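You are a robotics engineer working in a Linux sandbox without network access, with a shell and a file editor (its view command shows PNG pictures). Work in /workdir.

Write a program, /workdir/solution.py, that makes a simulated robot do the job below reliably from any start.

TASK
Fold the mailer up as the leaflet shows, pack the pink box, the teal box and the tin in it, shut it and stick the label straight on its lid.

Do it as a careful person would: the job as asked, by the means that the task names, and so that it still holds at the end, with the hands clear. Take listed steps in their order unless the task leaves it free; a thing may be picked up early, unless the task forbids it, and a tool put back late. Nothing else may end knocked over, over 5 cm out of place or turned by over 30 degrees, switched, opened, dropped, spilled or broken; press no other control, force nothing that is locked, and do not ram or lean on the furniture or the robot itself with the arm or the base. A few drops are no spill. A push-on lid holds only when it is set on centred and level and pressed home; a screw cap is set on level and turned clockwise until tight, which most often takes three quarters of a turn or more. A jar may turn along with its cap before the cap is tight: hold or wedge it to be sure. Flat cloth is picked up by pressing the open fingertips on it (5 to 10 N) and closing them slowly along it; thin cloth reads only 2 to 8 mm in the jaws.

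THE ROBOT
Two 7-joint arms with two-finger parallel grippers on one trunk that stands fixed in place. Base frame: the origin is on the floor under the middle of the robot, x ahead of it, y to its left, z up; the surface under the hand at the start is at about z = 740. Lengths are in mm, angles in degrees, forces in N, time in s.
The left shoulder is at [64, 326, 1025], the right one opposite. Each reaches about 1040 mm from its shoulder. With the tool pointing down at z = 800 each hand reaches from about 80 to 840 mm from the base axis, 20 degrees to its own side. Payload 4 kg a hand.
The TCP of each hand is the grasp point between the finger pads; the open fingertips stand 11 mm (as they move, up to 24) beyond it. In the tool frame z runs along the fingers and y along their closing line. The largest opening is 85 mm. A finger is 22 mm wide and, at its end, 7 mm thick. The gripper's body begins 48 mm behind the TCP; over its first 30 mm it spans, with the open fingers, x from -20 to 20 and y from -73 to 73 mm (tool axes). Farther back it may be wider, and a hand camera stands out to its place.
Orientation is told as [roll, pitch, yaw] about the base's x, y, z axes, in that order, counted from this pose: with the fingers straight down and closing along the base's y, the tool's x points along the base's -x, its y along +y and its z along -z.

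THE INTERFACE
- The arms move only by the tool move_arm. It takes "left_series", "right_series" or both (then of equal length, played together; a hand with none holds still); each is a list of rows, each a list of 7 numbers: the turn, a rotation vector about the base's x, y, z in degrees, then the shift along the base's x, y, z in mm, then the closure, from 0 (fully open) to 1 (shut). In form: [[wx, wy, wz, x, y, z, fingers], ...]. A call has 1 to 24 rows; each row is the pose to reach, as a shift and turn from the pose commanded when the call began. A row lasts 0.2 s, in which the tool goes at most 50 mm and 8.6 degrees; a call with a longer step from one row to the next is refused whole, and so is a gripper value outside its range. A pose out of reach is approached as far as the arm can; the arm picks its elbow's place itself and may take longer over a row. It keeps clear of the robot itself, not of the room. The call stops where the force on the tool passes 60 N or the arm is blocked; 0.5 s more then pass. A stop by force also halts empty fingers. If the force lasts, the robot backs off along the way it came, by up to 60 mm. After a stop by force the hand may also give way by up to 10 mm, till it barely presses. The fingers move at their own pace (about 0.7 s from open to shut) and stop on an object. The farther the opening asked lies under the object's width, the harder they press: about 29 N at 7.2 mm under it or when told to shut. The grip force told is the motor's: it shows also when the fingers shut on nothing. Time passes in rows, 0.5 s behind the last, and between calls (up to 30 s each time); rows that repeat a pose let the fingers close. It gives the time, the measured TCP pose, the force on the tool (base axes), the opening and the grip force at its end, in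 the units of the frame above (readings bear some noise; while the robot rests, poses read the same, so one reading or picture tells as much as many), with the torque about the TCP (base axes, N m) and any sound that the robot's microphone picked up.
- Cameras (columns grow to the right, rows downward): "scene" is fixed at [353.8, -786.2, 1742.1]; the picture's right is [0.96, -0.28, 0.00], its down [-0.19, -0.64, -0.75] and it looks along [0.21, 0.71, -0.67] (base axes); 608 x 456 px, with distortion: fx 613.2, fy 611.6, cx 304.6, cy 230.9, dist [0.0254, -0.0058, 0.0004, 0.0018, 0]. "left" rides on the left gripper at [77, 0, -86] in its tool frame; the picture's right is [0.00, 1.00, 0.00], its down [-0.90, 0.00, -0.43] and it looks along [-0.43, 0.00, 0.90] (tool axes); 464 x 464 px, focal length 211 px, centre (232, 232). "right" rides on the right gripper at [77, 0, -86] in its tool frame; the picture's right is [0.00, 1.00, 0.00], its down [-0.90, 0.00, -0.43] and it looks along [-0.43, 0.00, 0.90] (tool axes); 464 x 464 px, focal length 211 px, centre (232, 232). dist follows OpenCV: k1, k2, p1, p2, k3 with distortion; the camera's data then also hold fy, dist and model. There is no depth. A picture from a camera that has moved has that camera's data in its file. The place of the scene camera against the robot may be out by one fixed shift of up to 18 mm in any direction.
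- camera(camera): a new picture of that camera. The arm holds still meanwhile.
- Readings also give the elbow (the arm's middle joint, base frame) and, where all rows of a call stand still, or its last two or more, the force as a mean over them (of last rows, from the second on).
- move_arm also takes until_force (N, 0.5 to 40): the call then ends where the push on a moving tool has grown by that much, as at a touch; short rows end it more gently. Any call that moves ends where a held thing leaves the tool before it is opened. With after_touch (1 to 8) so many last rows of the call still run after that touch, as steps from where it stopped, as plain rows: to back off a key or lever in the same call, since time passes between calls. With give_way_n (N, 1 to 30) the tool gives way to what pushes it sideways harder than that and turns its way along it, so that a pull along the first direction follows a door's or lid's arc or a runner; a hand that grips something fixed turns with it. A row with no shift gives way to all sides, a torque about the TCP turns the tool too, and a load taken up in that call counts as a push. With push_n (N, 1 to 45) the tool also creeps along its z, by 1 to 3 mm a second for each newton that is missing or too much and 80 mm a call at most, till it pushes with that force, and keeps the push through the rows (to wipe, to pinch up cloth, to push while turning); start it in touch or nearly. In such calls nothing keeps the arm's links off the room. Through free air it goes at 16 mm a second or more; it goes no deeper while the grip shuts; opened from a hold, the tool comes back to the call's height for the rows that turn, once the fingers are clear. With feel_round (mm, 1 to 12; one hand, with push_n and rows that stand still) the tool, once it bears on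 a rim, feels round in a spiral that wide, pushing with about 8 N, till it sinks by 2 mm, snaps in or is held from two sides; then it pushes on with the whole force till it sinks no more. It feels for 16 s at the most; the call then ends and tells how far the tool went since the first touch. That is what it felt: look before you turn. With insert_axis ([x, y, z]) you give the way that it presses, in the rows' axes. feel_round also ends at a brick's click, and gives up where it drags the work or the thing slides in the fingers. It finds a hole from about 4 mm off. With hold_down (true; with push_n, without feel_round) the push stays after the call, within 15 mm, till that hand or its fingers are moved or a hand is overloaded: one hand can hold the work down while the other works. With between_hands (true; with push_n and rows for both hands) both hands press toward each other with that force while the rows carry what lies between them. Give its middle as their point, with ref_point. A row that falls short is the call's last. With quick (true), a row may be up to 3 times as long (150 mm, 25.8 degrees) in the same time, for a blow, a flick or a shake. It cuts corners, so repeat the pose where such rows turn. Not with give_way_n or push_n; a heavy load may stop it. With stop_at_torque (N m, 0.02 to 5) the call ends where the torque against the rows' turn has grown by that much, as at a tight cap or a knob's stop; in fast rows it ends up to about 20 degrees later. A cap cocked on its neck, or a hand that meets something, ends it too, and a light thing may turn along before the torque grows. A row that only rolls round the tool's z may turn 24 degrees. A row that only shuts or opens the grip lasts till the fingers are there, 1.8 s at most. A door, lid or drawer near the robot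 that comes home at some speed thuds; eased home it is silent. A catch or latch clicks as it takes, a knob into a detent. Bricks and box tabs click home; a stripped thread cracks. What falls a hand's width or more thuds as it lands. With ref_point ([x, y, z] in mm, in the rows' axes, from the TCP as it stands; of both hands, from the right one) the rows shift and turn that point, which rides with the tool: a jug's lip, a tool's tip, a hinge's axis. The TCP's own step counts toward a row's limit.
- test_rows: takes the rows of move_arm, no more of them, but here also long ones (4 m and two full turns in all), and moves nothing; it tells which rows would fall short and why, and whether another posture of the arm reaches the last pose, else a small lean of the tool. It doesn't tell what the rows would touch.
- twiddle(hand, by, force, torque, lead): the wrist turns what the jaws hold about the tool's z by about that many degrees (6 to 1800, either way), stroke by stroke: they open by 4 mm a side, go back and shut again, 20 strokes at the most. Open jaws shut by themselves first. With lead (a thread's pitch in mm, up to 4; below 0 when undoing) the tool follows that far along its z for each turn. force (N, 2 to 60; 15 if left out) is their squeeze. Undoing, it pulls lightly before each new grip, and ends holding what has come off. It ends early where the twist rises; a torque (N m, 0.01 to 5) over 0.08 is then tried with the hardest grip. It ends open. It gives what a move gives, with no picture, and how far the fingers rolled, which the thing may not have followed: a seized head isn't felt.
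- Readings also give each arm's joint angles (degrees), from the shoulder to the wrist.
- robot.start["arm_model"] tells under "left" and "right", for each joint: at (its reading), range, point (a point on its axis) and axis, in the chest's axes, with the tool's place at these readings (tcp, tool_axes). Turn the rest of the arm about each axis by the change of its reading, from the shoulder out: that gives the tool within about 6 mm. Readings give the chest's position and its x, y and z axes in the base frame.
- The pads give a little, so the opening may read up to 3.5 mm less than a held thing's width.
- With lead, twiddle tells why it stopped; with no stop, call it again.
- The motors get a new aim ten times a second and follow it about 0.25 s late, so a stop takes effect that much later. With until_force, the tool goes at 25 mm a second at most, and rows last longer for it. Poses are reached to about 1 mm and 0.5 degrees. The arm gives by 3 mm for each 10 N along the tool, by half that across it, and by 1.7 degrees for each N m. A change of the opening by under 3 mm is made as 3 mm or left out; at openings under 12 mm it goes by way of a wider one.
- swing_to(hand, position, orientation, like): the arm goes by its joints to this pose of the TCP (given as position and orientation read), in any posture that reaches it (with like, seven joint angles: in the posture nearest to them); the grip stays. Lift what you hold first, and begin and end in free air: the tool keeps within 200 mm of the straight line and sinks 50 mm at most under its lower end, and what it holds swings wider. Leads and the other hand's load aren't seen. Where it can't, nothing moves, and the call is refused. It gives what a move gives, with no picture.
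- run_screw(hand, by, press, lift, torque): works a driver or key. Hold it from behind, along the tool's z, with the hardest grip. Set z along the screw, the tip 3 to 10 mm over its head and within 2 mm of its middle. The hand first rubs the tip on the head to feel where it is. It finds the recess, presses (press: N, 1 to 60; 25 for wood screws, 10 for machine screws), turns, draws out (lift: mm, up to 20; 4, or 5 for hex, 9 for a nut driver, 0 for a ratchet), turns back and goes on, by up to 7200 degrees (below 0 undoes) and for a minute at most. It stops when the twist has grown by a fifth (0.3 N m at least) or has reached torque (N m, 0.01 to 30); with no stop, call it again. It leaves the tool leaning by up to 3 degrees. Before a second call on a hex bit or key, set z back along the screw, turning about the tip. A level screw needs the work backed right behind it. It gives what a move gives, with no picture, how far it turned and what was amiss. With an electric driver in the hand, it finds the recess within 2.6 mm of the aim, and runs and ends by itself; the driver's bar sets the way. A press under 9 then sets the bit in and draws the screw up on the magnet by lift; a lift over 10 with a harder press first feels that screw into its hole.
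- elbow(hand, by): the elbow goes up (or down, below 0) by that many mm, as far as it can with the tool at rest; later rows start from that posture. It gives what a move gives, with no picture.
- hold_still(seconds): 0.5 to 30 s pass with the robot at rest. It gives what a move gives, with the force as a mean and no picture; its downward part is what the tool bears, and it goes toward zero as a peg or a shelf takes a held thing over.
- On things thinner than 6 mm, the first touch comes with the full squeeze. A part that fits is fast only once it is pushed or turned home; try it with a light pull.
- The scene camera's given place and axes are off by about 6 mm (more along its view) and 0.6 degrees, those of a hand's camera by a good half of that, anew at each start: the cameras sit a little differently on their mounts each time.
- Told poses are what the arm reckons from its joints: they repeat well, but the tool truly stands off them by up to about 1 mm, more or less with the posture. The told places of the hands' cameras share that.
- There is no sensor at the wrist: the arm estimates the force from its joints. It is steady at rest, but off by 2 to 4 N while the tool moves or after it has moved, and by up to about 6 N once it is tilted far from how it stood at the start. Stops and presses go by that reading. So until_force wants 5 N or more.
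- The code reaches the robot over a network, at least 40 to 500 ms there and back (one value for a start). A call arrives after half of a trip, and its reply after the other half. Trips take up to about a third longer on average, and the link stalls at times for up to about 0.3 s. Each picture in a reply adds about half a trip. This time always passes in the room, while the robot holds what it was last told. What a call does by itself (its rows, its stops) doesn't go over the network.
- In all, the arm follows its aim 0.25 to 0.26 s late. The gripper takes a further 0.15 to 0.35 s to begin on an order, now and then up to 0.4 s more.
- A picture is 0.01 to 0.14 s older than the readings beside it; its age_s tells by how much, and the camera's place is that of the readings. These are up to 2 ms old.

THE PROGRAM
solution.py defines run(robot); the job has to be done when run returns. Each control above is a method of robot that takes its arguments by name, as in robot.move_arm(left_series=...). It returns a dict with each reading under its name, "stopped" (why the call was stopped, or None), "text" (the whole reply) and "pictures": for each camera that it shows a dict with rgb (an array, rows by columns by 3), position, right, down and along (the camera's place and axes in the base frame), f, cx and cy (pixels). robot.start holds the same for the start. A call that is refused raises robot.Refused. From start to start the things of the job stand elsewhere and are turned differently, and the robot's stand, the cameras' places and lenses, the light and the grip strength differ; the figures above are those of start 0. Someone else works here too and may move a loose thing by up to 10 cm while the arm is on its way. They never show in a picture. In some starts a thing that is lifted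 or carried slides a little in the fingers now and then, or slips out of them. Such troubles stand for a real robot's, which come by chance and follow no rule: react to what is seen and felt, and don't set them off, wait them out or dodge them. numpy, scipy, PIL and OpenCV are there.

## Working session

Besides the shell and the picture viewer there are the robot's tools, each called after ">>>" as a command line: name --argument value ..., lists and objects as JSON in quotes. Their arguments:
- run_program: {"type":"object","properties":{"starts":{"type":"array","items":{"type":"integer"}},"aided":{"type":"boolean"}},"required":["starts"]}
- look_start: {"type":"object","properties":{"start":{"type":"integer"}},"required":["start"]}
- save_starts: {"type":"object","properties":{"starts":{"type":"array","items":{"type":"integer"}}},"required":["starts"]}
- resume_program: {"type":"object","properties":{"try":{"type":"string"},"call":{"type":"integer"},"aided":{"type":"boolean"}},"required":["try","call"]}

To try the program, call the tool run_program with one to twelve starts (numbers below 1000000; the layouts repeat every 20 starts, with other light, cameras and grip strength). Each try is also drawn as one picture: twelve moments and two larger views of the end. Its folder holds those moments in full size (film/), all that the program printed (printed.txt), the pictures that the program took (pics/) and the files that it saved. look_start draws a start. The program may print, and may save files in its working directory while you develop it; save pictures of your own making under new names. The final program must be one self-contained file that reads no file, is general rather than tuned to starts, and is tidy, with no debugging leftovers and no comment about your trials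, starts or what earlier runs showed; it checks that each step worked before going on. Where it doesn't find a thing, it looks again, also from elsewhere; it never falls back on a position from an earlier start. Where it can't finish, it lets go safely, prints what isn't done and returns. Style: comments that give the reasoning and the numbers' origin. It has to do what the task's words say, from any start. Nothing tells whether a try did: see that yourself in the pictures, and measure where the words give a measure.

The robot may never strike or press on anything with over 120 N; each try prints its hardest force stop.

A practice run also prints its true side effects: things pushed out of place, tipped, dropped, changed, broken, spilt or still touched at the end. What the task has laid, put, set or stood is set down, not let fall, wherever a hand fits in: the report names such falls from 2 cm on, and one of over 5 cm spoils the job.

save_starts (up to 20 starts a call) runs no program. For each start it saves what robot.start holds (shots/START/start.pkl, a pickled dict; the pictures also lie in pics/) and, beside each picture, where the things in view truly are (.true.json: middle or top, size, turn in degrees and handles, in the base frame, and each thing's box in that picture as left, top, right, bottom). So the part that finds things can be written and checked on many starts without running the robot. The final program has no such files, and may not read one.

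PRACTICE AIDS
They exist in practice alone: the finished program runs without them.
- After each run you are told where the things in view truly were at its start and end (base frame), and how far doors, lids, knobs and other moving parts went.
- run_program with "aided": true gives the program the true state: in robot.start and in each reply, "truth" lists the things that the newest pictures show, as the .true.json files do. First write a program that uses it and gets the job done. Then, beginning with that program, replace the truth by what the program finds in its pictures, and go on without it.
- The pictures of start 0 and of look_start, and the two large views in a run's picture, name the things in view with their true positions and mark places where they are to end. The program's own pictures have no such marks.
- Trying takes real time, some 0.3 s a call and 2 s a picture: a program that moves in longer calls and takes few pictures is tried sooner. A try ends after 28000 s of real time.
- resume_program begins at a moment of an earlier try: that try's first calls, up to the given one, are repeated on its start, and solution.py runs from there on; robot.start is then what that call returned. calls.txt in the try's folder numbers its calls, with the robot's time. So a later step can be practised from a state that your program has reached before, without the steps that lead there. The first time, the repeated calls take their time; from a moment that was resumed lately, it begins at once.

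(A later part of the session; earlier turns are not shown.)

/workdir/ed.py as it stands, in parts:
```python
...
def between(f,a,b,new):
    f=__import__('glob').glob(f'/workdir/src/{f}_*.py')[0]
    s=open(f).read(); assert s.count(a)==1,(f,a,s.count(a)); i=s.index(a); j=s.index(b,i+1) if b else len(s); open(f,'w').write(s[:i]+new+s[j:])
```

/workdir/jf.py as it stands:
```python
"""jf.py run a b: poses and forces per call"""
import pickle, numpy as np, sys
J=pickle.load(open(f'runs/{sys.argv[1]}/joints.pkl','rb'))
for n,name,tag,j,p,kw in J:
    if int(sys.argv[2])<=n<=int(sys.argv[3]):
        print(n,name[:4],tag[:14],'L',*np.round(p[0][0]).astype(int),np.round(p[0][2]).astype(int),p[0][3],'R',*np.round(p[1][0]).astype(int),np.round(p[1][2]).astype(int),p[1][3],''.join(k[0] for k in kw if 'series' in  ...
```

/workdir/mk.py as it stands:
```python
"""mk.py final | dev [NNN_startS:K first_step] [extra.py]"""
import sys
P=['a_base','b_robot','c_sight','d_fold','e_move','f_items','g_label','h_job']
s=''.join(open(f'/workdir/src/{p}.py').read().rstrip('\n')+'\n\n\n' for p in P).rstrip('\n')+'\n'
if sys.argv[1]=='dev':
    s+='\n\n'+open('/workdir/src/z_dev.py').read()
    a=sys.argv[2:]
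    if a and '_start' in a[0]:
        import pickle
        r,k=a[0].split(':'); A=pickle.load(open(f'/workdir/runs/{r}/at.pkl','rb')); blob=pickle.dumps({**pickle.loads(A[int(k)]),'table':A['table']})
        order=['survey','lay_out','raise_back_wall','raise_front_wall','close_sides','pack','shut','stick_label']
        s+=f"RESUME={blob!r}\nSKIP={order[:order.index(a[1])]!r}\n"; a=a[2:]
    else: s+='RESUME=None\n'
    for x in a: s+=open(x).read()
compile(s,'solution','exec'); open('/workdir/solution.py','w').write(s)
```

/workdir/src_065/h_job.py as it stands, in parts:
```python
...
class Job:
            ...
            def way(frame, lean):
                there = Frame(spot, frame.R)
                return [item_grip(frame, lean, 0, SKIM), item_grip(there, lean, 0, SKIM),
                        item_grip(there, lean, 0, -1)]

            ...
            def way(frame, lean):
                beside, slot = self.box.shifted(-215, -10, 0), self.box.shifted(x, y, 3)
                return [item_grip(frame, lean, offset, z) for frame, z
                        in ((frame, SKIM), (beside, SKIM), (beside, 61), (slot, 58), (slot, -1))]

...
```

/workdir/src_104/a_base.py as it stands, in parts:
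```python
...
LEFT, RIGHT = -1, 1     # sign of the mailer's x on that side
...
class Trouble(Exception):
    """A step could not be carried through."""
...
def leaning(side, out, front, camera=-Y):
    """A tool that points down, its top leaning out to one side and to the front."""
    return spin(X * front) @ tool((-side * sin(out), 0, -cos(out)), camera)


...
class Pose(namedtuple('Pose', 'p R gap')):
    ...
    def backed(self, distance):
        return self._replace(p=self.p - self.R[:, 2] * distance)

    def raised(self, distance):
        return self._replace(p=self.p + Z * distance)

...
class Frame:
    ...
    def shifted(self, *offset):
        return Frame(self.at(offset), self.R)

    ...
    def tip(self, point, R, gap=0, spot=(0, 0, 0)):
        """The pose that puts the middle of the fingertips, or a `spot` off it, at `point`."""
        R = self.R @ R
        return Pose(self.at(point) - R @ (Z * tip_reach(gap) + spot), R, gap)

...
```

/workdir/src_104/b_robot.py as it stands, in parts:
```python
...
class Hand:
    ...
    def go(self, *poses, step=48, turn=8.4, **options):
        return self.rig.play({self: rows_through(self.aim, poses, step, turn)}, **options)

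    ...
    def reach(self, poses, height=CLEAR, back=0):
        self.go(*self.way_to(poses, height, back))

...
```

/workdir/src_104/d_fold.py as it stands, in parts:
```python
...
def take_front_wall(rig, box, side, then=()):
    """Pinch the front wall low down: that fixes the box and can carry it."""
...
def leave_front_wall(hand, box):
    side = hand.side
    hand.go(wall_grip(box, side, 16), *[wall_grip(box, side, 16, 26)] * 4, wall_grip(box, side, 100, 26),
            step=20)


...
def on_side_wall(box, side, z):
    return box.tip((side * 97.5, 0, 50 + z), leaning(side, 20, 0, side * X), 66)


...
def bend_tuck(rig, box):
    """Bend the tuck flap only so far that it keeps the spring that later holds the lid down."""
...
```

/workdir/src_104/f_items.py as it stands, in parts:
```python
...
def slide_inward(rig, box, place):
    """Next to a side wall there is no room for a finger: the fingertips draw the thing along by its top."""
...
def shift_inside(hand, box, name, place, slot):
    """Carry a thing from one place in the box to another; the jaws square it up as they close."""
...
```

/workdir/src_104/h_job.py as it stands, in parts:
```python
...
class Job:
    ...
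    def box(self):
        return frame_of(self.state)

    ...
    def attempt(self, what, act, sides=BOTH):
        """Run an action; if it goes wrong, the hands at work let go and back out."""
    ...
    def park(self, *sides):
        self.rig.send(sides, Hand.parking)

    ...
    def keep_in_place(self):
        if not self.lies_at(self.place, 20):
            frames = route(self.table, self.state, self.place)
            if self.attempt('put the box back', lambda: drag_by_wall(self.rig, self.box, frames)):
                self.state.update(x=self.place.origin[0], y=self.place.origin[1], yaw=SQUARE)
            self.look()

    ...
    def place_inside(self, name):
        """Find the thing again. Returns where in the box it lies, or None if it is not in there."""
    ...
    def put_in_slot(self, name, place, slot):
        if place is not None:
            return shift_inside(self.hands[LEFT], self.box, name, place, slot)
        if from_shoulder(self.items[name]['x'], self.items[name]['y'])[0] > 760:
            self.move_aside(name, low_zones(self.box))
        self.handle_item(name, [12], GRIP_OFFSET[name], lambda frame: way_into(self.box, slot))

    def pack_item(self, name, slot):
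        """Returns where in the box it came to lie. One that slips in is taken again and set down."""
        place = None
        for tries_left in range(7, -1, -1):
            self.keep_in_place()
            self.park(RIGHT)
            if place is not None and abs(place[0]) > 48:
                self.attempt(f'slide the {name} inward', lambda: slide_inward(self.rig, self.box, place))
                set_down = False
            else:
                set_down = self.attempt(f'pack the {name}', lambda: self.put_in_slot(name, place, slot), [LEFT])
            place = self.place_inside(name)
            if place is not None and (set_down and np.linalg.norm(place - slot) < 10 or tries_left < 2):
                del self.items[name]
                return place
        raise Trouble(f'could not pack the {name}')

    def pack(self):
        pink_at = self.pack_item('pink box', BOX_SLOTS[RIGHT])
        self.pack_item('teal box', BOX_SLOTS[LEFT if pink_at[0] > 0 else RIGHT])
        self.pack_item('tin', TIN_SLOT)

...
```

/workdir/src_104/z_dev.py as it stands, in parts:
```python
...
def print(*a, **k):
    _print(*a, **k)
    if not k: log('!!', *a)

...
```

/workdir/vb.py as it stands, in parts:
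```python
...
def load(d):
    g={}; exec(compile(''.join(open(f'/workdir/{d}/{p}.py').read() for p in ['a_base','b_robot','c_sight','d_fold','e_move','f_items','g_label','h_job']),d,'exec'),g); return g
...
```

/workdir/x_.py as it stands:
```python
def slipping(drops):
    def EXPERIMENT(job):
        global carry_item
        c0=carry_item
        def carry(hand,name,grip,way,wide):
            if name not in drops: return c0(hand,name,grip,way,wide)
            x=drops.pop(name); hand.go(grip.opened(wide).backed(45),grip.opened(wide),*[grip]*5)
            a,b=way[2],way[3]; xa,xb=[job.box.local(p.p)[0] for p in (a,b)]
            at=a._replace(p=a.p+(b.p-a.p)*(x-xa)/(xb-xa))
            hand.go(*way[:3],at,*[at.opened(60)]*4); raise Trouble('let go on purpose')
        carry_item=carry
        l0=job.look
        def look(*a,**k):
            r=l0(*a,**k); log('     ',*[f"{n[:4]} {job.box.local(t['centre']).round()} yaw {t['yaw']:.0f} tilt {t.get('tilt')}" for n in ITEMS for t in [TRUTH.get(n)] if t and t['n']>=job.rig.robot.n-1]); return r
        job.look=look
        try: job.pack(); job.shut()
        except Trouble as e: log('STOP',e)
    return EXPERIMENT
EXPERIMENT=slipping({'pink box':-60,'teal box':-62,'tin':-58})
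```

```bash
cd /workdir && cat src/c_sight.py
```

```text
# --------------------------------------------------------------------------- seeing
#
# A colour is (ln R/G, ln B/G) less that of the table in the same picture, which takes
# out shadows and each camera's cast. The values are medians over the things' faces.

MAT = vec(-0.16, -0.18)     # the table's own colour; a camera's cast adds up to 0.2
COLOURS = {'table': (0, 0), 'card': (0.31, -0.12), 'grey': (0.16, 0.16),
           'pink box': (0.50, 0.18), 'teal box': (-0.55, 0.14), 'tin': (0.26, -0.66)}
ITEMS = ('pink box', 'teal box', 'tin')
ZOOM = 2                    # pictures are enlarged so that outlines fall between pixels
FULL = 248                  # a channel this bright may be cut off, which fades the colour toward white


def colours_of(rgb):
    return np.log(rgb[..., ::2] / rgb[..., 1:2])


def table_look(view, rgb):
    """The table's colour and brightness: those for which most of its front part is table or card."""
    pixels = view.project(vec(*product(range(500, 740, 5), range(-400, 400, 5), [TABLE])))
    rgb = np.transpose([view.sample(rgb[..., channel], pixels) for channel in range(3)])
    rgb = rgb[rgb.min(axis=1) > 20]
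    colour = colours_of(rgb)

    def like(name, table):
        return np.linalg.norm(colour - table - COLOURS[name], axis=1) < 0.05

    best = max(MAT + list(product(np.linspace(-0.24, 0.24, 17), repeat=2)),
               key=lambda table: 2 * like('table', table).sum() + like('card', table).sum())
    return best, np.median(rgb[like('table', best), 1])


def grown(mask, size):
    return cv2.dilate(np.uint8(mask), np.ones((size, size))) > 0


def sort_colours(rgb, table, level):
    """A mask for each kind of surface, given about how the table looks to this camera."""
    colour = colours_of(rgb)
    for radius in (0.1, 0.07):
        near = (rgb[..., 1] > 0.55 * level) & (np.linalg.norm(colour - table, axis=2) < radius)
        if near.sum() > 10000:
            table, level = np.median(colour[near], axis=0), np.median(rgb[..., 1][near])
    # Against the table's brightness the floor has under 0.5, card 1.3, the tin 1.6, the label 1.85.
    light, colour = rgb[..., 1] / level, colour - np.float32(table)
    burnt = rgb[..., 0] > FULL
    cream = burnt & (rgb[..., 1] > FULL) & (rgb[..., 2] < FULL) & (np.abs(colour[..., 1]) < 0.1)
    colour[cream] = COLOURS['card']
    offs = np.array([np.linalg.norm(colour - np.float32(c), axis=2) for c in COLOURS.values()])
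    told = (rgb.max(axis=2) > 0.27 * level) & (offs.min(axis=0) < 0.3)
    nearest = cv2.medianBlur(np.uint8(np.where(told, offs.argmin(axis=0), 255)), 3)
    masks = {name: nearest == i for i, name in enumerate(COLOURS)}
    masks['around'] = masks['table'] | masks['teal box']    # the blue floor is in here too
    top = np.uint8(~(masks['teal box'] & (light > 0.55)))   # its sides are as dark as the floor
    masks['teal box'] &= cv2.distanceTransform(cv2.dilate(top, np.ones((5, 5))), cv2.DIST_L2, 3) < 40
    # Glare and overexposure fade the tin toward card, and pink toward white.
    masks['tin'] |= masks['card'] & (burnt | (light > 1.45)) & (colour[..., 1] < -0.21)
    masks['pink box'] |= masks['grey'] & burnt & (colour > (0.24, 0.14)).all(axis=2)
    patches = cv2.connectedComponents(np.uint8(burnt))[1]
    for name in ('pink box', 'tin'):    # a burnt patch belongs to the colour that marks or borders it
        marked = np.bincount(patches.ravel(), grown(masks[name], 5).ravel())
        masks[name] |= burnt & (marked > 0.1 * np.bincount(patches.ravel()))[patches]
    masks['card'] &= ~masks['tin']
    # Pink blurs into the table's green by way of grey; that fringe is shared out between them.
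    fringe = masks['grey'] & grown(masks['pink box'], 9)
    masks['pink box'] |= fringe & (colour[..., 0] > COLOURS['pink box'][0] / 2)
    masks['ground'] = masks['table'] | masks['card'] | fringe & ~masks['pink box']
    tint = np.linalg.norm(cv2.GaussianBlur(colour, (0, 0), 2), axis=2)  # glass tints the table by 0.09
    masks['bare'] = (tint < 0.06) & (light > 0.4)
    white = np.uint8(masks['grey'] & (burnt | (light > 1.1)))
    outlines = cv2.findContours(white, cv2.RETR_EXTERNAL, cv2.CHAIN_APPROX_SIMPLE)[0]
    masks['label'] = cv2.drawContours(white, outlines, -1, 1, cv2.FILLED) > 0   # print and all
    masks['not label'] = ~masks['label']
    masks['feeder'] = (masks['grey'] | ~told) & (light < 1)
    return masks


class View:
    """A hand camera's picture, sorted into colours, and its geometry. The first has to be an overview."""

    def __init__(self, picture, hand):
        self.hand, self.position = hand, np.array(picture['position'], float)
        self.axes = np.array([picture[axis] for axis in ('right', 'down', 'along')], float)
        self.f = picture['f'] * ZOOM
        self.centre = vec(picture['cx'], picture['cy']) * ZOOM - 0.5
        rgb = cv2.resize(np.float32(picture['rgb']), None, fx=ZOOM, fy=ZOOM)
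        rgb = cv2.GaussianBlur(rgb, (0, 0), 1.0) + 1
        hand.table_look = hand.table_look or table_look(self, rgb)
        self.size, self.masks, self.distances = rgb.shape[:2], sort_colours(rgb, *hand.table_look), {}

    def camera(self, mount=None):
        mount = self.hand.mount if mount is None else mount
        return self.position + mount[:3] @ self.axes, spin(mount[3:]) @ self.axes

    def project(self, points, mount=None):
        position, axes = self.camera(mount)
        local = (points - position) @ axes.T
        return local[..., :2] / np.maximum(local[..., 2:], 1) * self.f + self.centre

    def on_level(self, pixels, height):
        """Where the pixels' rays come down to that height over the table."""
        position, axes = self.camera()
        rays = (np.asarray(pixels, float) - self.centre) / self.f @ axes[:2] + axes[2]
        return position + rays * (TABLE + height - position[2]) / np.minimum(rays[..., 2:], -1e-3)

    def sample(self, image, pixels, beyond=0):
        """The image at these pixels, interpolated."""
        return map_coordinates(image, pixels.T[::-1], np.float32, order=1, cval=beyond).T

    def distance(self, colour):
        """For every pixel, how far it is to the nearest one of that colour."""
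        if colour not in self.distances:
            self.distances[colour] = np.minimum(99, cv2.distanceTransform(
                np.uint8(~self.masks[colour]), cv2.DIST_L2, cv2.DIST_MASK_PRECISE))
        return self.distances[colour]

    def draw(self, solids, shrink=1):
        """The silhouette of convex solids."""
        canvas = np.zeros([n // shrink for n in self.size], np.uint8)
        for solid in solids:
            pixels = np.clip(self.project(solid) / shrink, -4000, 4000)
            cv2.fillConvexPoly(canvas, cv2.convexHull(np.int32(pixels * 16)), 1, shift=4)
        return canvas

    def outline(self, solids):
        """Points along the silhouette, each as two corners' numbers and a share between them."""
        marks, first = [], 0
        for solid in solids:
            pixels = np.clip(self.project(solid), -4000, 4000)
            hull = cv2.convexHull(np.float32(pixels), returnPoints=False).ravel()
            for a, b in zip(hull, np.roll(hull, -1)):
                edge = pixels[b] - pixels[a]
                length = max(np.linalg.norm(edge), 1e-6)
                n = int(min(length / 5, 60))
                marks += [(first + a, first + b, t,
                           *(pixels[a] + t * edge + vec(edge[1], -edge[0]) * 4 / length))
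                          for t in (np.arange(n) + 0.5) / max(n, 1)]
            first += len(solid)
        marks = np.array(marks).reshape(-1, 5)
        marks = marks[self.sample(self.draw(solids), marks[:, 3:], beyond=1) == 0]
        return marks[:, 0].astype(int), marks[:, 1].astype(int), marks[:, 2:3]


def prism(outline, low, high):
    return np.array([(x, y, z) for z in (low, high) for x, y in outline], float)


def mirrored(*points):
    return [(sign * x, y) for x, y in points for sign in (1, -1)]


def mailer_panels():
    """Each panel's parent, a point on its crease, that crease's axis, and its corners when flat.

    The sizes are measured in pictures of the flat blank. The card is 3 mm thick and bends about its middle.
    """
    panels = {'front': (None, (0, -49.5), -Y, mirrored((90, -49.5), (90, -97.5))),
              'back': (None, (0, 49.5), Y, mirrored((90, 49.5), (90, 98.6))),
              'lid': ('back', (0, 98.6), Y, mirrored((82, 98.6), (82, 194.1))),
              'tuck': ('lid', (0, 194.1), Y,
                       mirrored((77, 194.1), (76, 220), (71.5, 228.6), (63.7, 234.4), (55, 236)))}
    ear = ((90, 52), (130, 52), (134, 56), (134, 80.5), (109, 94.4), (90, 96))
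    wing = ((82, 101.5), (92, 104.7), (102.7, 113.3), (112, 125.5), (121, 142.5), (120.5, 173.3),
            (82, 187))
    for side in (LEFT, RIGHT):
        def flap(parent, *corners):
            return parent, (side * corners[0][0], 0), side * X, [(side * x, y) for x, y in corners]

        def strip(parent, x0, y0, x1, y1):
            return flap(parent, (x0, y0), (x0, -y0), (x1, y1), (x1, -y1))

        panels['ear', side, FRONT] = flap('front', *[(x, -y) for x, y in ear])
        panels['ear', side, BACK] = flap('back', *ear)
        panels['wing', side] = flap('lid', *wing)
        panels['outer', side] = strip(None, 93.4, 51, 142.4, 51)
        panels['top', side] = strip(('outer', side), 142.4, 47, 149.3, 46)
        panels['inner', side] = strip(('top', side), 149.3, 46, 195, 43)
    return {name: (parent, vec(*pivot, 1.5), np.cross(outward, Z), prism(corners, 0, 3))
            for name, (parent, pivot, outward, corners) in panels.items()}


PANELS = mailer_panels()
FLOOR = prism(mirrored((93.4, -49.5), (93.4, 49.5)), 0, 3)


def frame_of(state):
    return Frame.on_table(state['x'], state['y'], state['yaw'])


def mailer_solids(state):
    frames = {None: frame_of(state)}
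    solids = [frames[None].at(FLOOR)]
    for name, (parent, pivot, axis, corners) in PANELS.items():
        frames[name] = frames[parent].hinged(pivot, axis * state[name])
        solids.append(frames[name].at(corners))
    return solids


def rigid(corners):
    """A thing that lies `z` over the table or, if it has `tipped` over, stands there on its edge."""
    on_edge = corners[:, (0, 2, 1)] - (0, corners[:, 2].mean(), corners[:, 1].min())
    return lambda state: [frame_of(state).at(on_edge if state['tipped'] else corners) + Z * state['z']]


# `halo` is how far blur spreads the colour past the true edge, in pixels.
Shape = namedtuple('Shape', 'solids colour background halo')
# Measured in pictures: the boxes are 42 x 42 x 24, the tin 44 across and 21 high, the label 76 x 60.
CUBOID = prism(mirrored((21, -21), (21, 21)), 0, 24)
DRUM = prism([(22 * cos(a), 22 * sin(a)) for a in range(0, 360, 20)], 0, 21)
SHEET = prism(mirrored((38, -30), (38, 30)), 0, 0.1)
MAILER = Shape(mailer_solids, 'card', 'around', 1.7)
LABEL = Shape(rigid(SHEET), 'label', 'not label', 0)
SHAPES = {name: Shape(rigid(DRUM if name == 'tin' else CUBOID), name, 'ground', 0) for name in ITEMS}
POSE_DOUBT = {'x': 20, 'y': 20, 'yaw': 10}


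def search(shape, views, state, choices, loyalty=0.4):
    """For one choice ({name: values}) after the other, take the values whose silhouette covers the
    most of the thing's colour and the least background. Where the pictures don't tell, the state stays."""
    votes = [(view.masks[shape.colour].astype(np.float32) - view.masks[shape.background])[::4, ::4]
             for view in views]

    def score(change):
        solids = shape.solids({**state, **change})
        return (sum((view.draw(solids, 4) * vote).sum() for view, vote in zip(views, votes))
                - loyalty * sum(abs(value - state[name]) for name, value in change.items()))

    for choice in choices:
        changes = [dict(zip(choice, values)) for values in product(*choice.values())]
        state = {**state, **max([{}, *changes], key=score)}
    return state


def fit(shape, views, state, doubt, calibrate=()):
    """Gauss-Newton fit of the silhouette to the colour's edges, heeding far edges less and less.

    `doubt` tells which values may change, and by about how much. The cameras of the hands in
    `calibrate` are fitted along. Returns the state, and the share of its outline in plain
    sight that lies on an edge.
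    """
    n = len(doubt)
    prior = np.r_[[state[name] for name in doubt], np.zeros(6 * len(calibrate))]
    spread = np.r_[list(doubt.values()), [3.5, 3.5, 3.5, 0.35, 0.35, 0.35] * len(calibrate)]
    steps = np.minimum(spread / 10, 0.3)

    def pixels(values, marks):
        corners = np.vstack(shape.solids({**state, **dict(zip(doubt, values))}))
        mounts = dict(zip(calibrate, values[n:].reshape(-1, 6)))
        return [view.project(corners[a] * (1 - t) + corners[b] * t, mounts.get(view.hand))
                for view, (a, b, t) in zip(views, marks)]

    def distances(places):
        return [np.concatenate([view.sample(view.distance(colour), uv, beyond=99)
                                for view, uv in zip(views, places)])
                for colour in (shape.colour, shape.background)]

    values = prior.copy()
    for reach in (24, 24, 16, 12, 8, 6, 4, 4, 4):   # pixels
        solids = shape.solids({**state, **dict(zip(doubt, values))})
        marks = [view.outline(solids) for view in views]
        inside, outside = distances(pixels(values, marks))
        slopes = np.array([np.subtract(*distances(pixels(values + step, marks))) - (inside - outside)
                           for step in np.diag(steps)]).T / steps
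        # Neighbouring points err alike, so each counts as if it were good to 6 pixels only.
        weights = np.maximum(0, 1 - ((inside + outside) / (1.5 * reach)) ** 2) ** 2 / 6 ** 2
        normal = slopes.T * weights @ slopes + np.diag(spread ** -2)
        values -= np.linalg.solve(normal, slopes.T * weights @ (inside - outside + shape.halo)
                                  + (values - prior) / spread ** 2)
        for hand, mount in zip(calibrate, values[n:].reshape(-1, 6)):
            hand.mount = mount.copy()
    plain = np.minimum(inside, outside) < 2
    return ({**state, **dict(zip(doubt, values))},
            (inside + outside < 4)[plain].sum() / (plain.sum() + 5))


def locate(views, guess, worked):
    """The mailer's state and the fit's quality; the creases that were `worked` may stand anywhere."""
    creases = [{name: np.arange(min(0, guess[name] - 10), 111, 10)} for name in worked]
    doubt = {**POSE_DOUBT, **{name: 15 if name in worked else 2 for name in PANELS}}
    turn = 180 if guess['back'] < 45 else 60    # a drag that fails may leave the blank any way round
    anywhere = {'x': guess['x'] + np.arange(-125, 126, 25), 'y': guess['y'] + np.arange(-125, 126, 25),
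                'yaw': guess['yaw'] + np.arange(-turn, turn + 1, 15)}
    for coarse in ([], [anywhere]):     # near where it was; failing that, wherever it was moved
        state = search(MAILER, views, guess, coarse, 0.1)
        places = [{name: state[name] + np.linspace(-span, span, 17)}
                  for name, span in (('x', 16), ('y', 16), ('yaw', 8))]
        state, quality = fit(MAILER, views, search(MAILER, views, state, places + creases), doubt)
        if quality > 0.6:
            break
    return state, quality


def sightings(shape, views, z, tipped=False):
    """States in which a rigid thing, `z` over the table, may be: the likeliest first."""
    found, blank = [], {'x': 0, 'y': 0, 'yaw': SQUARE, 'z': z, 'tipped': tipped}
    height = shape.solids(blank)[0][:, 2].mean() - TABLE
    for view in views:
        _, _, stats, middles = cv2.connectedComponentsWithStats(np.uint8(view.masks[shape.colour]))
        for area, middle in zip(stats[1:, cv2.CC_STAT_AREA], middles[1:]):
            x, y, _ = view.on_level(middle, height)
            if area < 150 or not Map.covers(x, y):
                continue
            state = {**blank, 'x': x, 'y': y}
            if not 0.5 < area / max(1, view.draw(shape.solids(state)).sum()) < 1.7:
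                continue
            if not any(np.hypot(x - other['x'], y - other['y']) < 15 for other, _ in found):
                state = search(shape, views, state, [{'yaw': SQUARE + np.arange(-80, 90, 10)}], 0)
                found.append(fit(shape, views, state, POSE_DOUBT))
    return [state for state, quality in sorted(found, key=lambda f: -f[1]) if quality > 0.45]


class Map:
    """The table from above, in cells of 5 mm: its front edge, and how far it is to any obstacle."""
    XS, YS = np.arange(150, 1100, 5.0), np.arange(-650, 650, 5.0)
    CELLS = np.stack(np.meshgrid(XS, YS, [TABLE], indexing='ij'), axis=-1).reshape(-1, 3)

    @classmethod
    def covers(cls, x, y):
        return cls.XS[0] < x < cls.XS[-1] and cls.YS[0] < y < cls.YS[-1]

    @classmethod
    def seen(cls, views, colour):
        """In how many views each cell has that colour."""
        return sum(view.sample(np.uint8(view.masks[colour]), view.project(cls.CELLS))
                   for view in views).reshape(len(cls.XS), -1)

    @classmethod
    def index(cls, points):
        return (np.asarray(points)[..., :2] - (cls.XS[0], cls.YS[0])) / 5

    @classmethod
    def distance(cls, solids):
        """For every cell, how far it is from what the solids cover."""
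        canvas = np.zeros((len(cls.XS), len(cls.YS)), np.uint8)
        for solid in solids:
            cv2.fillConvexPoly(canvas, cv2.convexHull(np.int32(cls.index(solid)[:, ::-1] * 16)), 1, shift=4)
        return np.minimum(999, cv2.distanceTransform(1 - canvas, cv2.DIST_L2, 5)) * 5

    @classmethod
    def read(cls, field, points):
        return map_coordinates(field, np.moveaxis(cls.index(points), -1, 0), order=1, mode='nearest')

    @classmethod
    def away(cls, solids, items):
        """How far the items' middles are from what the solids cover."""
        return cls.read(cls.distance(solids), [(item['x'], item['y']) for item in items])

    @classmethod
    def blank(cls, views):
        """Roughly where the flat blank lies: its shape is tried everywhere, at every 5 degrees."""
        votes = np.float32(np.sign(cls.seen(views, 'card') - cls.seen(views, 'table')))
        best = (-np.inf, None)
        for yaw in range(0, 360, 5):
            state = {'x': cls.XS[55], 'y': cls.YS[55], 'yaw': yaw, **dict.fromkeys(PANELS, 0.0)}
            scores = cv2.filter2D(votes, -1, np.float32(cls.distance(mailer_solids(state))[:111, :111] == 0),
                                  borderType=cv2.BORDER_CONSTANT)
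            i, j = np.unravel_index(scores.argmax(), scores.shape)
            best = max(best, (scores[i, j], {**state, 'x': cls.XS[i], 'y': cls.YS[j]}), key=lambda b: b[0])
        return best[1]

    def __init__(self, views, movable):
        """Free is what any view shows bare, and what the `movable` solids stand on or hide."""
        bare = self.seen(views, 'bare') > np.maximum(0.5, 0.5 * self.seen(views, 'table'))
        bare = cv2.morphologyEx(np.uint8(bare), cv2.MORPH_OPEN, np.ones((3, 3)))
        _, parts, stats, _ = cv2.connectedComponentsWithStats(bare | (self.distance(movable) <= 22))
        top = parts == 1 + stats[1:, cv2.CC_STAT_AREA].argmax()
        # The front edge is the line at which most columns begin, less 12 mm of metal trim.
        columns = ((top & bare).sum(axis=0) > 20) & (np.abs(self.YS) < 400)
        fronts = self.XS[(top & bare).argmax(axis=0)[columns]]
        self.edge = np.median(max((fronts[np.abs(fronts - x) < 12] for x in self.XS), key=len)) - 12
        free = top | (self.XS < self.edge + 25)[:, None]
        free = np.uint8(cv2.morphologyEx(np.uint8(free), cv2.MORPH_CLOSE, np.ones((3, 3))))
        self.field = 5 * (cv2.distanceTransform(free, cv2.DIST_L2, 5)
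                          - cv2.distanceTransform(1 - free, cv2.DIST_L2, 5))

    def clearance(self, points):
        return self.read(self.field, points)
```

```bash
cd /workdir && python3 jf.py 104_start325 10 23; python3 jf.py 104_start325 48 60; python3 - <<'E'
import pickle,numpy as np
J=pickle.load(open('runs/104_start325/joints.pkl','rb'))
for n,name,tag,j,p,kw in J:
    if n in (11,12,13,14,15,16,17,48,50,51,52,53,54):
        print(n,name,np.round(p[1][1]),np.round(j[1]),'L',np.round(p[0][1]), np.round(j[0]))
        if n in (50,51,52,14,15):
            print(np.round(kw['right_series'],1) if 'right_series' in kw else '')
E
```

```text
11 move pack the pink  L 525 151 995 [-1  1  0] 60.0 R 470 -360 1040 [0 1 1] 60.0 r 1
12 move slide the pink L 525 151 995 [-1  1  0] 60.0 R 470 -360 1040 [0 1 1] 60.0 r 1
13 swin slide the pink L 525 151 995 [-1  1  0] 60.0 R 440 -174 1070 [0 4 2] 60.0  0
14 move slide the pink L 524 151 995 [-1  0  0] 60.0 R 572 -84 814 [0 2 3] 66.0 r 9
15 move slide the pink L 524 151 995 [-1  0  0] 60.0 R 573 -82 803 [-2  0 21] 68.0 r 8
16 move slide the pink L 565 80 834 [0 0 0] 0.0 R 573 -82 803 [-2  0 20] 68.0 l 6
17 move slide the pink L 565 80 793 [0 1 2] 0.0 R 572 -82 804 [-1  2  2] 66.0 l 2
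18 move slide the pink L 567 57 793 [-1  1  7] 0.0 R 572 -82 804 [-1  2  2] 66.0 l 8
19 move slide the pink L 566 57 877 [ 1  0 -2] 0.0 R 572 -82 804 [-1  1  3] 66.0 l 2
20 move slide the pink L 566 57 877 [ 0  0 -2] 0.0 R 574 -114 894 [1 3 0] 66.0 r 3
21 move slide the pink L 525 149 995 [-2  0  0] 60.0 R 574 -114 894 [-1  4  2] 66.0 l 6
23 move slide the pink L 525 150 995 [-1  0  0] 60.0 R 470 -360 1039 [ 1  2 -1] 60.0 r 8
48 move pack the teal  L 523 154 995 [-1  1  0] 60.0 R 472 -360 1039 [-1  2  1] 60.0 l 4
50 move pack the teal  L 524 154 994 [-1  1  0] 60.0 R 472 -360 1039 [-1  2  0] 60.0 r 1
51 move slide the teal L 523 154 995 [0 1 0] 60.0 R 571 -82 813 [0 3 1] 66.0 r 11
52 move slide the teal L 523 154 994 [-1  1  0] 60.0 R 570 -82 790 [1 3 3] 66.0 r 8
53 move slide the teal L 573 82 834 [0 0 1] 0.0 R 570 -82 790 [1 4 2] 66.0 l 6
54 move slide the teal L 577 82 792 [1 1 2] 0.0 R 570 -82 790 [1 2 2] 66.0 l 2
55 move slide the teal L 578 61 788 [0 4 4] 0.0 R 570 -82 790 [2 1 1] 66.0 l 8
56 move slide the teal L 578 60 877 [ 0 -1  0] 0.0 R 570 -82 790 [ 1  3 -1] 66.0 l 2
57 move slide the teal L 578 59 876 [ 0 -1  0] 0.0 R 570 -113 896 [0 2 0] 66.0 r 3
58 move slide the teal L 523 151 994 [-1  0  1] 60.4 R 570 -113 896 [-1  1 -1] 66.0 l 6
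60 move slide the teal L 523 151 994 [-1  0  1] 60.4 R 570 -113 1039 [2 3 2] 66.0 r 4
11 move_arm [0. 0. 1.] [ -52.   42.  -89.   89. -139.  -90.  -36.] L [-29. -20.   6.] [-46.  47. -91. 110.  55.  43. 117.]
12 move_arm [0. 0. 1.] [ -52.   42.  -89.   89. -139.  -90.  -36.] L [-29. -20.   6.] [-46.  47. -91. 110.  55.  43. 117.]
13 swing_to [ -0. -20.  92.] [ -40.   52. -107.   92. -139.  -85.   29.] L [-29. -20.   6.] [-46.  47. -91. 110.  55.  43. 117.]
14 move_arm [ -0. -20.  91.] [ -19.   74.  -80.   85. -117.  -64.   30.] L [-29. -20.   6.] [-46.  47. -91. 110.  55.  43. 116.]
[[ 0.000e+00  0.000e+00 -1.000e-01  3.320e+01  1.740e+01 -2.370e+01
   2.000e-01]
 [ 0.000e+00  0.000e+00 -1.000e-01  6.650e+01  3.490e+01 -4.750e+01
   2.000e-01]
 [ 1.000e-01  1.000e-01 -2.000e-01  9.970e+01  5.230e+01 -7.120e+01
   2.000e-01]
 [ 1.000e-01  1.000e-01 -3.000e-01  1.329e+02  6.980e+01 -9.490e+01
   2.000e-01]
 [ 1.000e-01  1.000e-01 -3.000e-01  1.329e+02  6.980e+01 -1.297e+02
   2.000e-01]
 [ 1.000e-01  1.000e-01 -3.000e-01  1.329e+02  6.980e+01 -1.644e+02
   2.000e-01]
 [ 1.000e-01  1.000e-01 -3.000e-01  1.329e+02  6.980e+01 -1.992e+02
   2.000e-01]
 [ 1.000e-01  1.000e-01 -3.000e-01  1.327e+02  8.000e+01 -2.274e+02
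   2.000e-01]
 [ 1.000e-01  1.000e-01 -3.000e-01  1.324e+02  9.030e+01 -2.556e+02
   2.000e-01]]
15 move_arm [  0. -21.  91.] [ -19.   76.  -80.   86. -115.  -63.   30.] L [-29. -20.   6.] [-46.  47. -91. 110.  55.  43. 116.]
[[  0.    0.    0.    0.    0.   -3.8   0.2]
 [  0.    0.    0.    0.    0.   -7.7   0.2]
 [  0.    0.    0.    0.    0.  -11.5   0.2]
 [  0.    0.    0.    0.    0.  -15.3   0.2]
 [  0.    0.    0.    0.    0.  -19.2   0.2]
 [  0.    0.    0.    0.    0.  -23.    0.2]
 [  0.    0.    0.    0.    0.  -23.    0.2]
 [  0.    0.    0.    0.    0.  -23.    0.2]]
16 move_arm [  0. -21.  91.] [ -19.   76.  -80.   86. -115.  -63.   30.] L [ -8. -12.   2.] [ -8.  56. -62.  94.  66.  53. 104.]
17 move_arm [  0. -21.  91.] [ -19.   76.  -80.   86. -116.  -63.   30.] L [ -8. -12.   2.] [ -7.  60. -59.  96.  71.  50. 101.]
48 move_arm [ 0. -0. 90.] [ -50.   50. -100.   89. -130.  -98.   45.] L [-29. -20.   5.] [-47.  47. -90. 110.  54.  42. 119.]
50 move_arm [ 0. -0. 90.] [ -50.   50. -100.   89. -130.  -98.   45.] L [-29. -20.   5.] [-47.  47. -90. 110.  53.  42. 119.]
[[0.  0.  0.  0.  0.  0.  0.3]]
51 move_arm [ -0. -20.  91.] [ -19.   74.  -80.   86. -116.  -64.   29.] L [-29. -20.   5.] [-47.  47. -90. 110.  53.  42. 119.]
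[[ 3.300e+00  0.000e+00  1.000e-01  1.660e+01  4.290e+01 -1.080e+01
   2.000e-01]
 [ 6.700e+00  0.000e+00  3.000e-01  3.330e+01  8.590e+01 -2.170e+01
   2.000e-01]
 [ 1.000e+01  1.000e-01  4.000e-01  4.990e+01  1.288e+02 -3.250e+01
   2.000e-01]
 [ 1.330e+01  1.000e-01  5.000e-01  6.660e+01  1.717e+02 -4.330e+01
   2.000e-01]
 [ 1.670e+01  1.000e-01  7.000e-01  8.320e+01  2.147e+02 -5.420e+01
   2.000e-01]
 [ 2.000e+01  1.000e-01  8.000e-01  9.990e+01  2.576e+02 -6.500e+01
   2.000e-01]
 [ 2.000e+01  1.000e-01  8.000e-01  9.990e+01  2.576e+02 -9.980e+01
   2.000e-01]
 [ 2.000e+01  1.000e-01  8.000e-01  9.990e+01  2.576e+02 -1.345e+02
   2.000e-01]
 [ 2.000e+01  1.000e-01  8.000e-01  9.990e+01  2.576e+02 -1.693e+02
   2.000e-01]
 [ 2.000e+01  1.000e-01  8.000e-01  9.970e+01  2.678e+02 -1.975e+02
   2.000e-01]
 [ 2.000e+01  1.000e-01  8.000e-01  9.960e+01  2.781e+02 -2.257e+02
   2.000e-01]]
52 move_arm [ -0. -20.  91.] [ -19.   76.  -79.   87. -114.  -62.   28.] L [-29. -20.   5.] [-47.  47. -90. 110.  53.  42. 119.]
[[  0.    0.    0.    0.    0.   -3.8   0.2]
 [  0.    0.    0.    0.    0.   -7.7   0.2]
 [  0.    0.    0.    0.    0.  -11.5   0.2]
 [  0.    0.    0.    0.    0.  -15.3   0.2]
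 [  0.    0.    0.    0.    0.  -19.2   0.2]
 [  0.    0.    0.    0.    0.  -23.    0.2]
 [  0.    0.    0.    0.    0.  -23.    0.2]
 [  0.    0.    0.    0.    0.  -23.    0.2]]
53 move_arm [ -0. -20.  91.] [ -19.   76.  -79.   87. -114.  -62.   28.] L [ -8. -12.   1.] [ -9.  57. -62.  93.  65.  54. 107.]
54 move_arm [ -0. -20.  91.] [ -19.   76.  -79.   87. -114.  -62.   28.] L [ -8. -12.   1.] [ -7.  60. -58.  95.  69.  49. 104.]
```

View /workdir/runs/104_start325/film.png

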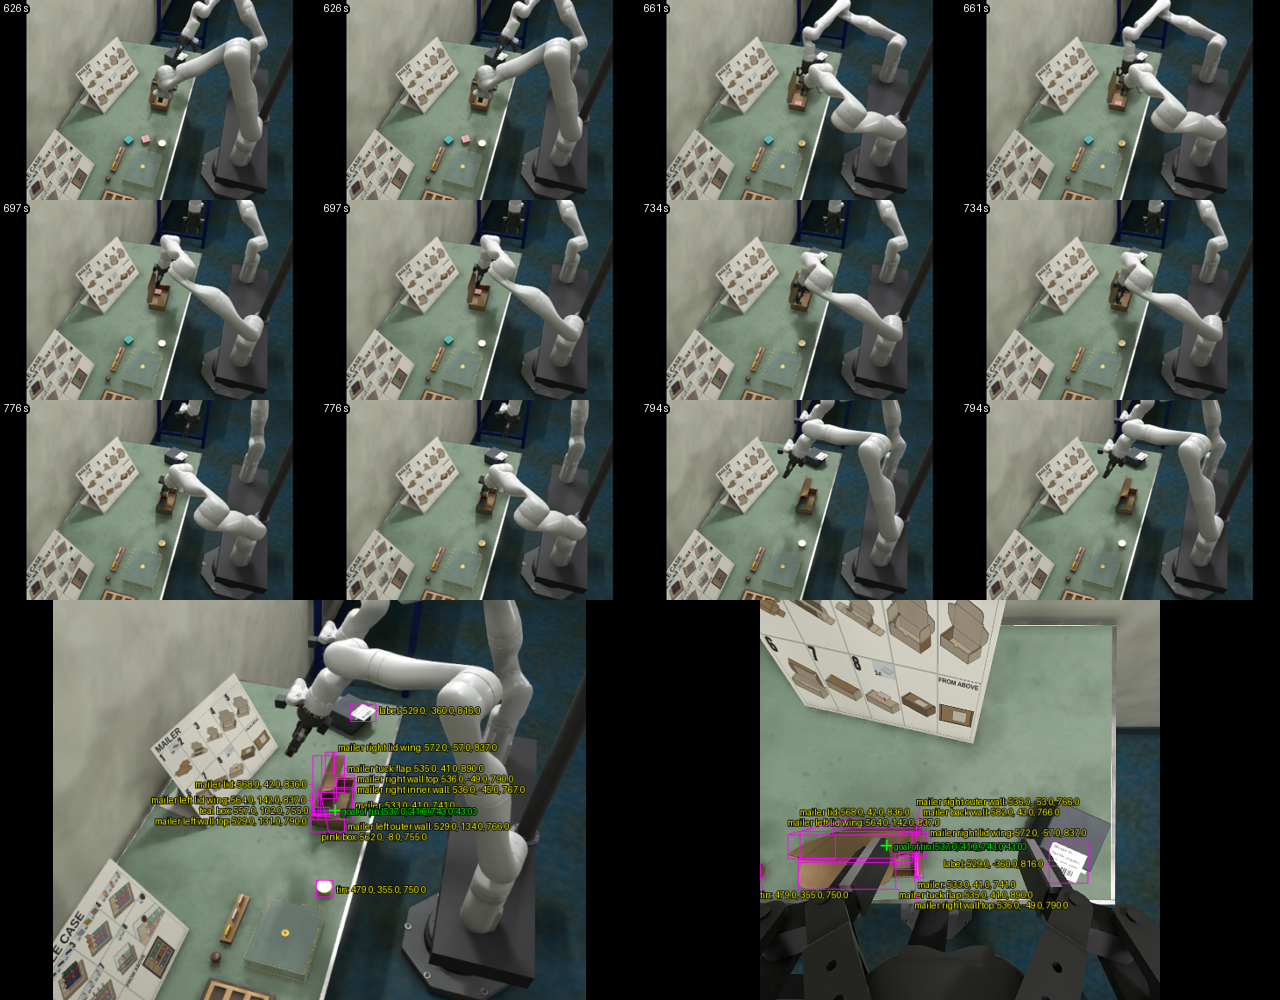

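```bash
cd /workdir && grep -n -A14 "^def slide_inward" runs/103_start325/solution.py; cat runs/103_start325/log.txt
```

```text
1360:def slide_inward(hand, box, place):
1361-    """Next to a side wall there is no room for a finger: the fingertips draw the thing along by its top."""
1362-    over = box.tip((place[0], np.clip(place[1], -20, 15), 70), leaning(LEFT, 0, 12))
1363-    hand.reach([over, over.raised(-55)])
1364-    hand.go(over.raised(-55), until_force=10)
1365-    pressed = hand.aim.raised(-3)
1366-    slid = pressed._replace(p=pressed.p + box.R[:, 0] * (np.sign(place[0]) * 42 - place[0]))
1367-    hand.go(pressed, slid, step=4)
1368-    hand.go(slid.raised(90))
1369-
1370-
1371-def free_spot(table, solids, others, item):
1372-    """The nearest place off these solids with room all round, in easy reach; failing that, a tighter one."""
1373-    reach = from_shoulder(*Map.CELLS.T[:2])[0]
1374-    for room, near, far in ((58, 370, 730), (42, 330, 800)):
== pack () #0 t=627
pack the pink box #1
  pink box #3 575,354,-146 err 0.2,0.5,-0.3
!! While trying to pack the pink box: let go on purpose
  look #10 t=650 q=0.84 568,21,-89 err 1.5,-1.1,0.4  fw=99(90)
      pink [-63.   2.  15.] yaw -179 tilt 0 teal [-362.  106.   12.] yaw -28 tilt 0 tin [-337.  -82.   10.] yaw 82 tilt 0
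slide the pink box inward #10
   stop #12 stopped in row 2 (left hand): the force on the tool changed by as much as was asked; the commanded pose now lies on the row's line, as far along as the tool got []
  look #16 t=663 q=0.84 570,7,-88 err 1.6,-1.3,1.0  fw=99(90)
      pink [-63.   2.  15.] yaw -177 tilt 0 teal [-373.  114.   12.] yaw -28 tilt 0 tin [-354.  -74.   10.] yaw 82 tilt 0
pack the pink box #17
  pink box #19 570,69,-177 err 2.6,0.3,-1.7
   stop #21 stopped in row 1 (left hand): the force on the tool changed by as much as was asked; the commanded pose now lies on the row's line, as far along as the tool got []
!! While trying to pack the pink box: a finger met something beside the pink box
  look #26 t=679 q=0.83 571,4,-88 err 1.5,-0.6,0.8  fw=99(90)
      pink [-64.   2.  15.] yaw -177 tilt 0 teal [-376.  112.   12.] yaw -28 tilt 0 tin [-356.  -76.   10.] yaw 82 tilt 0
slide the pink box inward #26
   stop #28 stopped in row 2 (left hand): the force on the tool changed by as much as was asked; the commanded pose now lies on the row's line, as far along as the tool got []
  look #32 t=690 q=0.83 574,-10,-86 err 2.5,-0.6,0.9  fw=99(90)
      pink [-64.   2.  15.] yaw -175 tilt 0 teal [-385.  123.   12.] yaw -28 tilt 0 tin [-373.  -66.   10.] yaw 82 tilt 0
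put the box back #32
   swing right #34
   grip the front wall 2.8
  look #41 t=710 q=0.83 565,21,-90 err 1.7,1.5,0.3 
      pink [-62.   2.  15.] yaw -179 tilt 0 teal [-361.  101.   12.] yaw -28 tilt 0 tin [-333.  -86.   10.] yaw 82 tilt 0
pack the pink box #42
  pink box #44 568,84,-179 err 2.0,0.4,-0.8
  pink box #46 570,84,-179 err 1.5,3.9,-4.6 tilt 6
   grip the pink box 41.2
   grip the pink box 41.2
   swing left #54
  look #56 t=745 q=0.84 580,21,-93 err 2.2,-0.8,1.0  fw=99(89)
      pink [48.  5. 15.] yaw 90 tilt 0 teal [-366.   71.   12.] yaw -28 tilt 0 tin [-331. -115.   10.] yaw 82 tilt 0
pack the pink box #57
   swing left #59
  pink box #61 586,-28,90 err -1.6,-6.1,-3.9 tilt 3
   stop #63 stopped in row 1 (left hand): the force on the tool changed by as much as was asked; the commanded pose now lies on the row's line, as far along as the tool got []
!! While trying to pack the pink box: a finger met something beside the pink box
STOP the mailer is not to be seen
end 74 788.9
```

```bash
cd /workdir && cat ed.py && python3 - <<'E'
from ed import *
between('f',"def slide_inward(","def shift_inside(",'''def slide_inward(rig, box, place):
    """Next to a side wall there is no room for a finger: the fingertips draw the thing along by its top.

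    The box would come along, so the other hand holds it, near its own end of the front wall.
    """
    side = RIGHT if place[0] > 0 else LEFT
    hand, over = rig.hands[side], box.tip((place[0], 0.7 * place[1], 70), leaning(side, 8, 12))
    held = box.shifted(-side * 25, 0, 0)
    holder = take_front_wall(rig, held, -side)
    hand.reach([over, over.raised(-55)])
    hand.go(over.raised(-55), until_force=10)
    pressed = hand.aim.raised(-5)
    slid = pressed._replace(p=pressed.p + box.R[:, 0] * (side * 34 - place[0]))
    hand.go(pressed, slid, step=4)
    hand.go(slid.raised(90))
    leave_front_wall(holder, held)


''')
between('d',"def on_side_wall(","def bend_tuck(",'''def on_side_wall(box, z):
    return box.tip((-97.5, 0, 50 + z), leaning(LEFT, 20, 0, -X), 66)


def hold_side_wall(rig, box):
    """The left hand presses on the top of its side wall, outside of the lid's way."""
    rig.hands[LEFT].reach([on_side_wall(box, 8)], back=60)
    rig.hands[LEFT].go(*[on_side_wall(box, -15)] * 3, step=4)


def leave_side_wall(rig, box):
    rig.hands[LEFT].go(on_side_wall(box, 5), on_side_wall(box, 5).backed(90))


''')
E
diff src/d_fold.py src_091/d_fold.py; grep -n -A16 "^def slide_inward" src/f_items.py; python3 mk.py dev 102_start325:198 pack x_.py
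```

```text
def sub(f,a,b):
    f=f if '/' in f else __import__('glob').glob(f'/workdir/src/{f}_*.py')[0]
    s=open(f).read(); assert s.count(a)==1,(f,a,s.count(a)); open(f,'w').write(s.replace(a,b))
def between(f,a,b,new):
    f=__import__('glob').glob(f'/workdir/src/{f}_*.py')[0]
    s=open(f).read(); assert s.count(a)==1,(f,a,s.count(a)); i=s.index(a); j=s.index(b,i+1) if b else len(s); open(f,'w').write(s[:i]+new+s[j:])
274,277c274,276
<     # A wing that still sprang against its finger would drag the box along: it needs 39 mm to stand free.
<     rig.together(lambda side: [astride(side, 68, gap) for gap in (16, 28, 42, 58) for _ in range(3)]
<                  + [astride(side, 130, 58)], step=8)
<     rig.together(lambda side: [astride(side, 175, 58, z=170)])
---
>     rig.together(lambda side: [astride(side, 68, 16)] * 3 + [astride(side, 68, 28)] * 3
>                  + [astride(side, 130, 28)], step=8)
>     rig.together(lambda side: [astride(side, 175, 28, z=170)])
286,287c285,287
<     rig.hands[LEFT].reach([on_side_wall(box, 8)], back=60)
<     rig.hands[LEFT].go(*[on_side_wall(box, -15)] * 3, step=4)
---
>     hand = rig.hands[LEFT]
>     hand.reach([on_side_wall(box, 8)], back=60)
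>     hand.go(*[on_side_wall(box, -15)] * 3, step=4)
69:def slide_inward(rig, box, place):
70-    """Next to a side wall there is no room for a finger: the fingertips draw the thing along by its top.
71-
72-    The box would come along, so the other hand holds it, near its own end of the front wall.
73-    """
74-    side = RIGHT if place[0] > 0 else LEFT
75-    hand, over = rig.hands[side], box.tip((place[0], 0.7 * place[1], 70), leaning(side, 8, 12))
76-    held = box.shifted(-side * 25, 0, 0)
77-    holder = take_front_wall(rig, held, -side)
78-    hand.reach([over, over.raised(-55)])
79-    hand.go(over.raised(-55), until_force=10)
80-    pressed = hand.aim.raised(-5)
81-    slid = pressed._replace(p=pressed.p + box.R[:, 0] * (side * 34 - place[0]))
82-    hand.go(pressed, slid, step=4)
83-    hand.go(slid.raised(90))
84-    leave_front_wall(holder, held)
85-
```

```bash
cd /workdir && python3 - <<'E'
from ed import *
between('h',"    def pack_item(","    def pack(self):",'''    def pack_item(self, name, slot):
        """Returns where in the box it came to lie. One that slips in is taken again and set down."""
        place = None
        for tries_left in range(7, -1, -1):
            self.keep_in_place()
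            self.park(RIGHT)
            if place is not None and abs(place[0]) > 48:
                self.attempt(f'slide the {name} inward', lambda: slide_inward(self.rig, self.box, place))
                self.park(RIGHT)
                put = False
            else:
                put = self.attempt(f'pack the {name}', lambda: self.put_in_slot(name, place, slot), [LEFT])
            place = self.place_inside(name)
            if place is not None and (put and np.linalg.norm(place - slot) < 10 or tries_left < 2):
                del self.items[name]
                return place
        raise Trouble(f'could not pack the {name}')

''')
E
python3 mk.py dev 102_start325:198 pack x_.py
```

```text
(no output)
```

>>> resume_program --try "102_start325" --call 198 --aided true

```text
start 325: the program ran to its end; ended at 989 s after 147 calls; force stops 0; side effects: none; picture: runs/105_start325/film.png
truly, at the start (base frame, mm): mailer middle [597.0, 107.0, 741.0], turned -145.0 degrees; pink box middle [592.0, 330.0, 752.0], turned -145.0 degrees; mailer inside top [599.0, 104.0, 743.0], turned -145.0 degrees; teal box middle [666.0, 384.0, 752.0], turned -28.0 degrees; tin middle [482.0, 245.0, 750.0], turned 82.0 degrees; label middle [529.0, -360.0, 816.0], turned -113.0 degrees; clear hood middle [533.0, 535.0, 768.0], turned -90.0 degrees; rose gold name plate middle [683.0, 462.0, 760.0], turned -90.0 degrees; mailer right inner wall middle [456.0, 7.0, 741.0], turned to 0.0 degrees (shut 90.0, open 0.0); mailer right wall top middle [478.0, 23.0, 741.0], turned to 0.0 degrees (shut 90.0, open 0.0); mailer right back ear middle [548.0, -16.0, 741.0], turned to 0.0 degrees (shut 90.0, open 0.0); white gold name plate middle [683.0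, 510.0, 760.0], turned -90.0 degrees; mailer right outer wall middle [501.0, 39.0, 741.0], turned to -0.0 degrees (shut 90.0, open 0.0); slotted strip middle [683.0, 510.0, 747.0], turned -90.0 degrees; mailer right lid wing middle [601.0, -70.0, 741.0], turned to 0.0 degrees (shut 90.0, open 0.0); yellow gold name plate middle [683.0, 558.0, 760.0], turned -90.0 degrees
truly, at the end (base frame, mm): label middle [529.0, -360.0, 816.0], turned -113.0 degrees; mailer left wall top middle [572.0, 112.0, 790.0], turned to 91.4 degrees (shut 90.0, open 0.0); mailer right wall top middle [583.0, -68.0, 790.0], turned to 91.0 degrees (shut 90.0, open 0.0); mailer left lid wing middle [573.0, 101.0, 771.0], turned to 97.7 degrees (shut 90.0, open 0.0); mailer left outer wall middle [571.0, 115.0, 766.0], turned to 89.4 degrees (shut 90.0, open 0.0); mailer left inner wall middle [572.0, 108.0, 767.0], turned to 87.8 degrees (shut 90.0, open 0.0); mailer right lid wing middle [583.0, -58.0, 771.0], turned to 97.5 degrees (shut 90.0, open 0.0); mailer right outer wall middle [583.0, -72.0, 766.0], turned to 89.4 degrees (shut 90.0, open 0.0); mailer right inner wall middle [583.0, -64.0, 767.0], turned to 88.1 degrees (shut 90.0, open 0.0); mailer lid middle [578.0, 22.0, 788.0], turned to 91.4 degrees (shut 90.0, open 0.0); mailer front wall middle [528.0, 19.0, 766.0], turned to 89.2 degrees (shut 90.0, open 0.0); mailer tuck flap middle [531.0, 19.0, 765.0], turned to 88.0 degrees (shut 90.0, open 0.0); mailer back wall middle [626.0, 25.0, 766.0], turned to 91.2 degrees (shut 90.0, open 0.0); label feeder middle [577.0, -381.0, 777.0], turned -113.0 degrees; rose gold name plate middle [683.0, 462.0, 760.0], turned -90.0 degrees; clear hood middle [533.0, 535.0, 768.0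], turned -90.0 degrees
truly, parts that move: mailer right inner wall turns from 90 (shut) to 0 (open) degrees: 0 at the start, 0 to 88.1 on the way, 88.1 at the end; mailer right wall top turns from 90 (shut) to 0 (open) degrees: 0 at the start, 0 to 91.3 on the way, 91 at the end; mailer right back ear turns from 90 (shut) to 0 (open) degrees: 0 at the start, 0 to 0 on the way, 0 at the end; mailer right outer wall turns from 90 (shut) to 0 (open) degrees: -0 at the start, -0 to 89.4 on the way, 89.4 at the end; mailer right lid wing turns from 90 (shut) to 0 (open) degrees: 0 at the start, 0 to 172 on the way, 97.5 at the end; mailer tuck flap turns from 90 (shut) to 0 (open) degrees: 0.1 at the start, 0.1 to 117.9 on the way, 88 at the end; mailer left lid wing turns from 90 (shut) to 0 (open) degrees: -0 at the start, -0.5 to 172 on the way, 97.7 at the end; mailer left wall top turns from 90 (shut) to 0 (open) degrees: 91.7 at the start, 91.4 to 91.7 on the way, 91.4 at the end
While trying to pack the pink box: let go on purpose
While trying to pack the teal box: let go on purpose
While trying to pack the tin: let go on purpose
```

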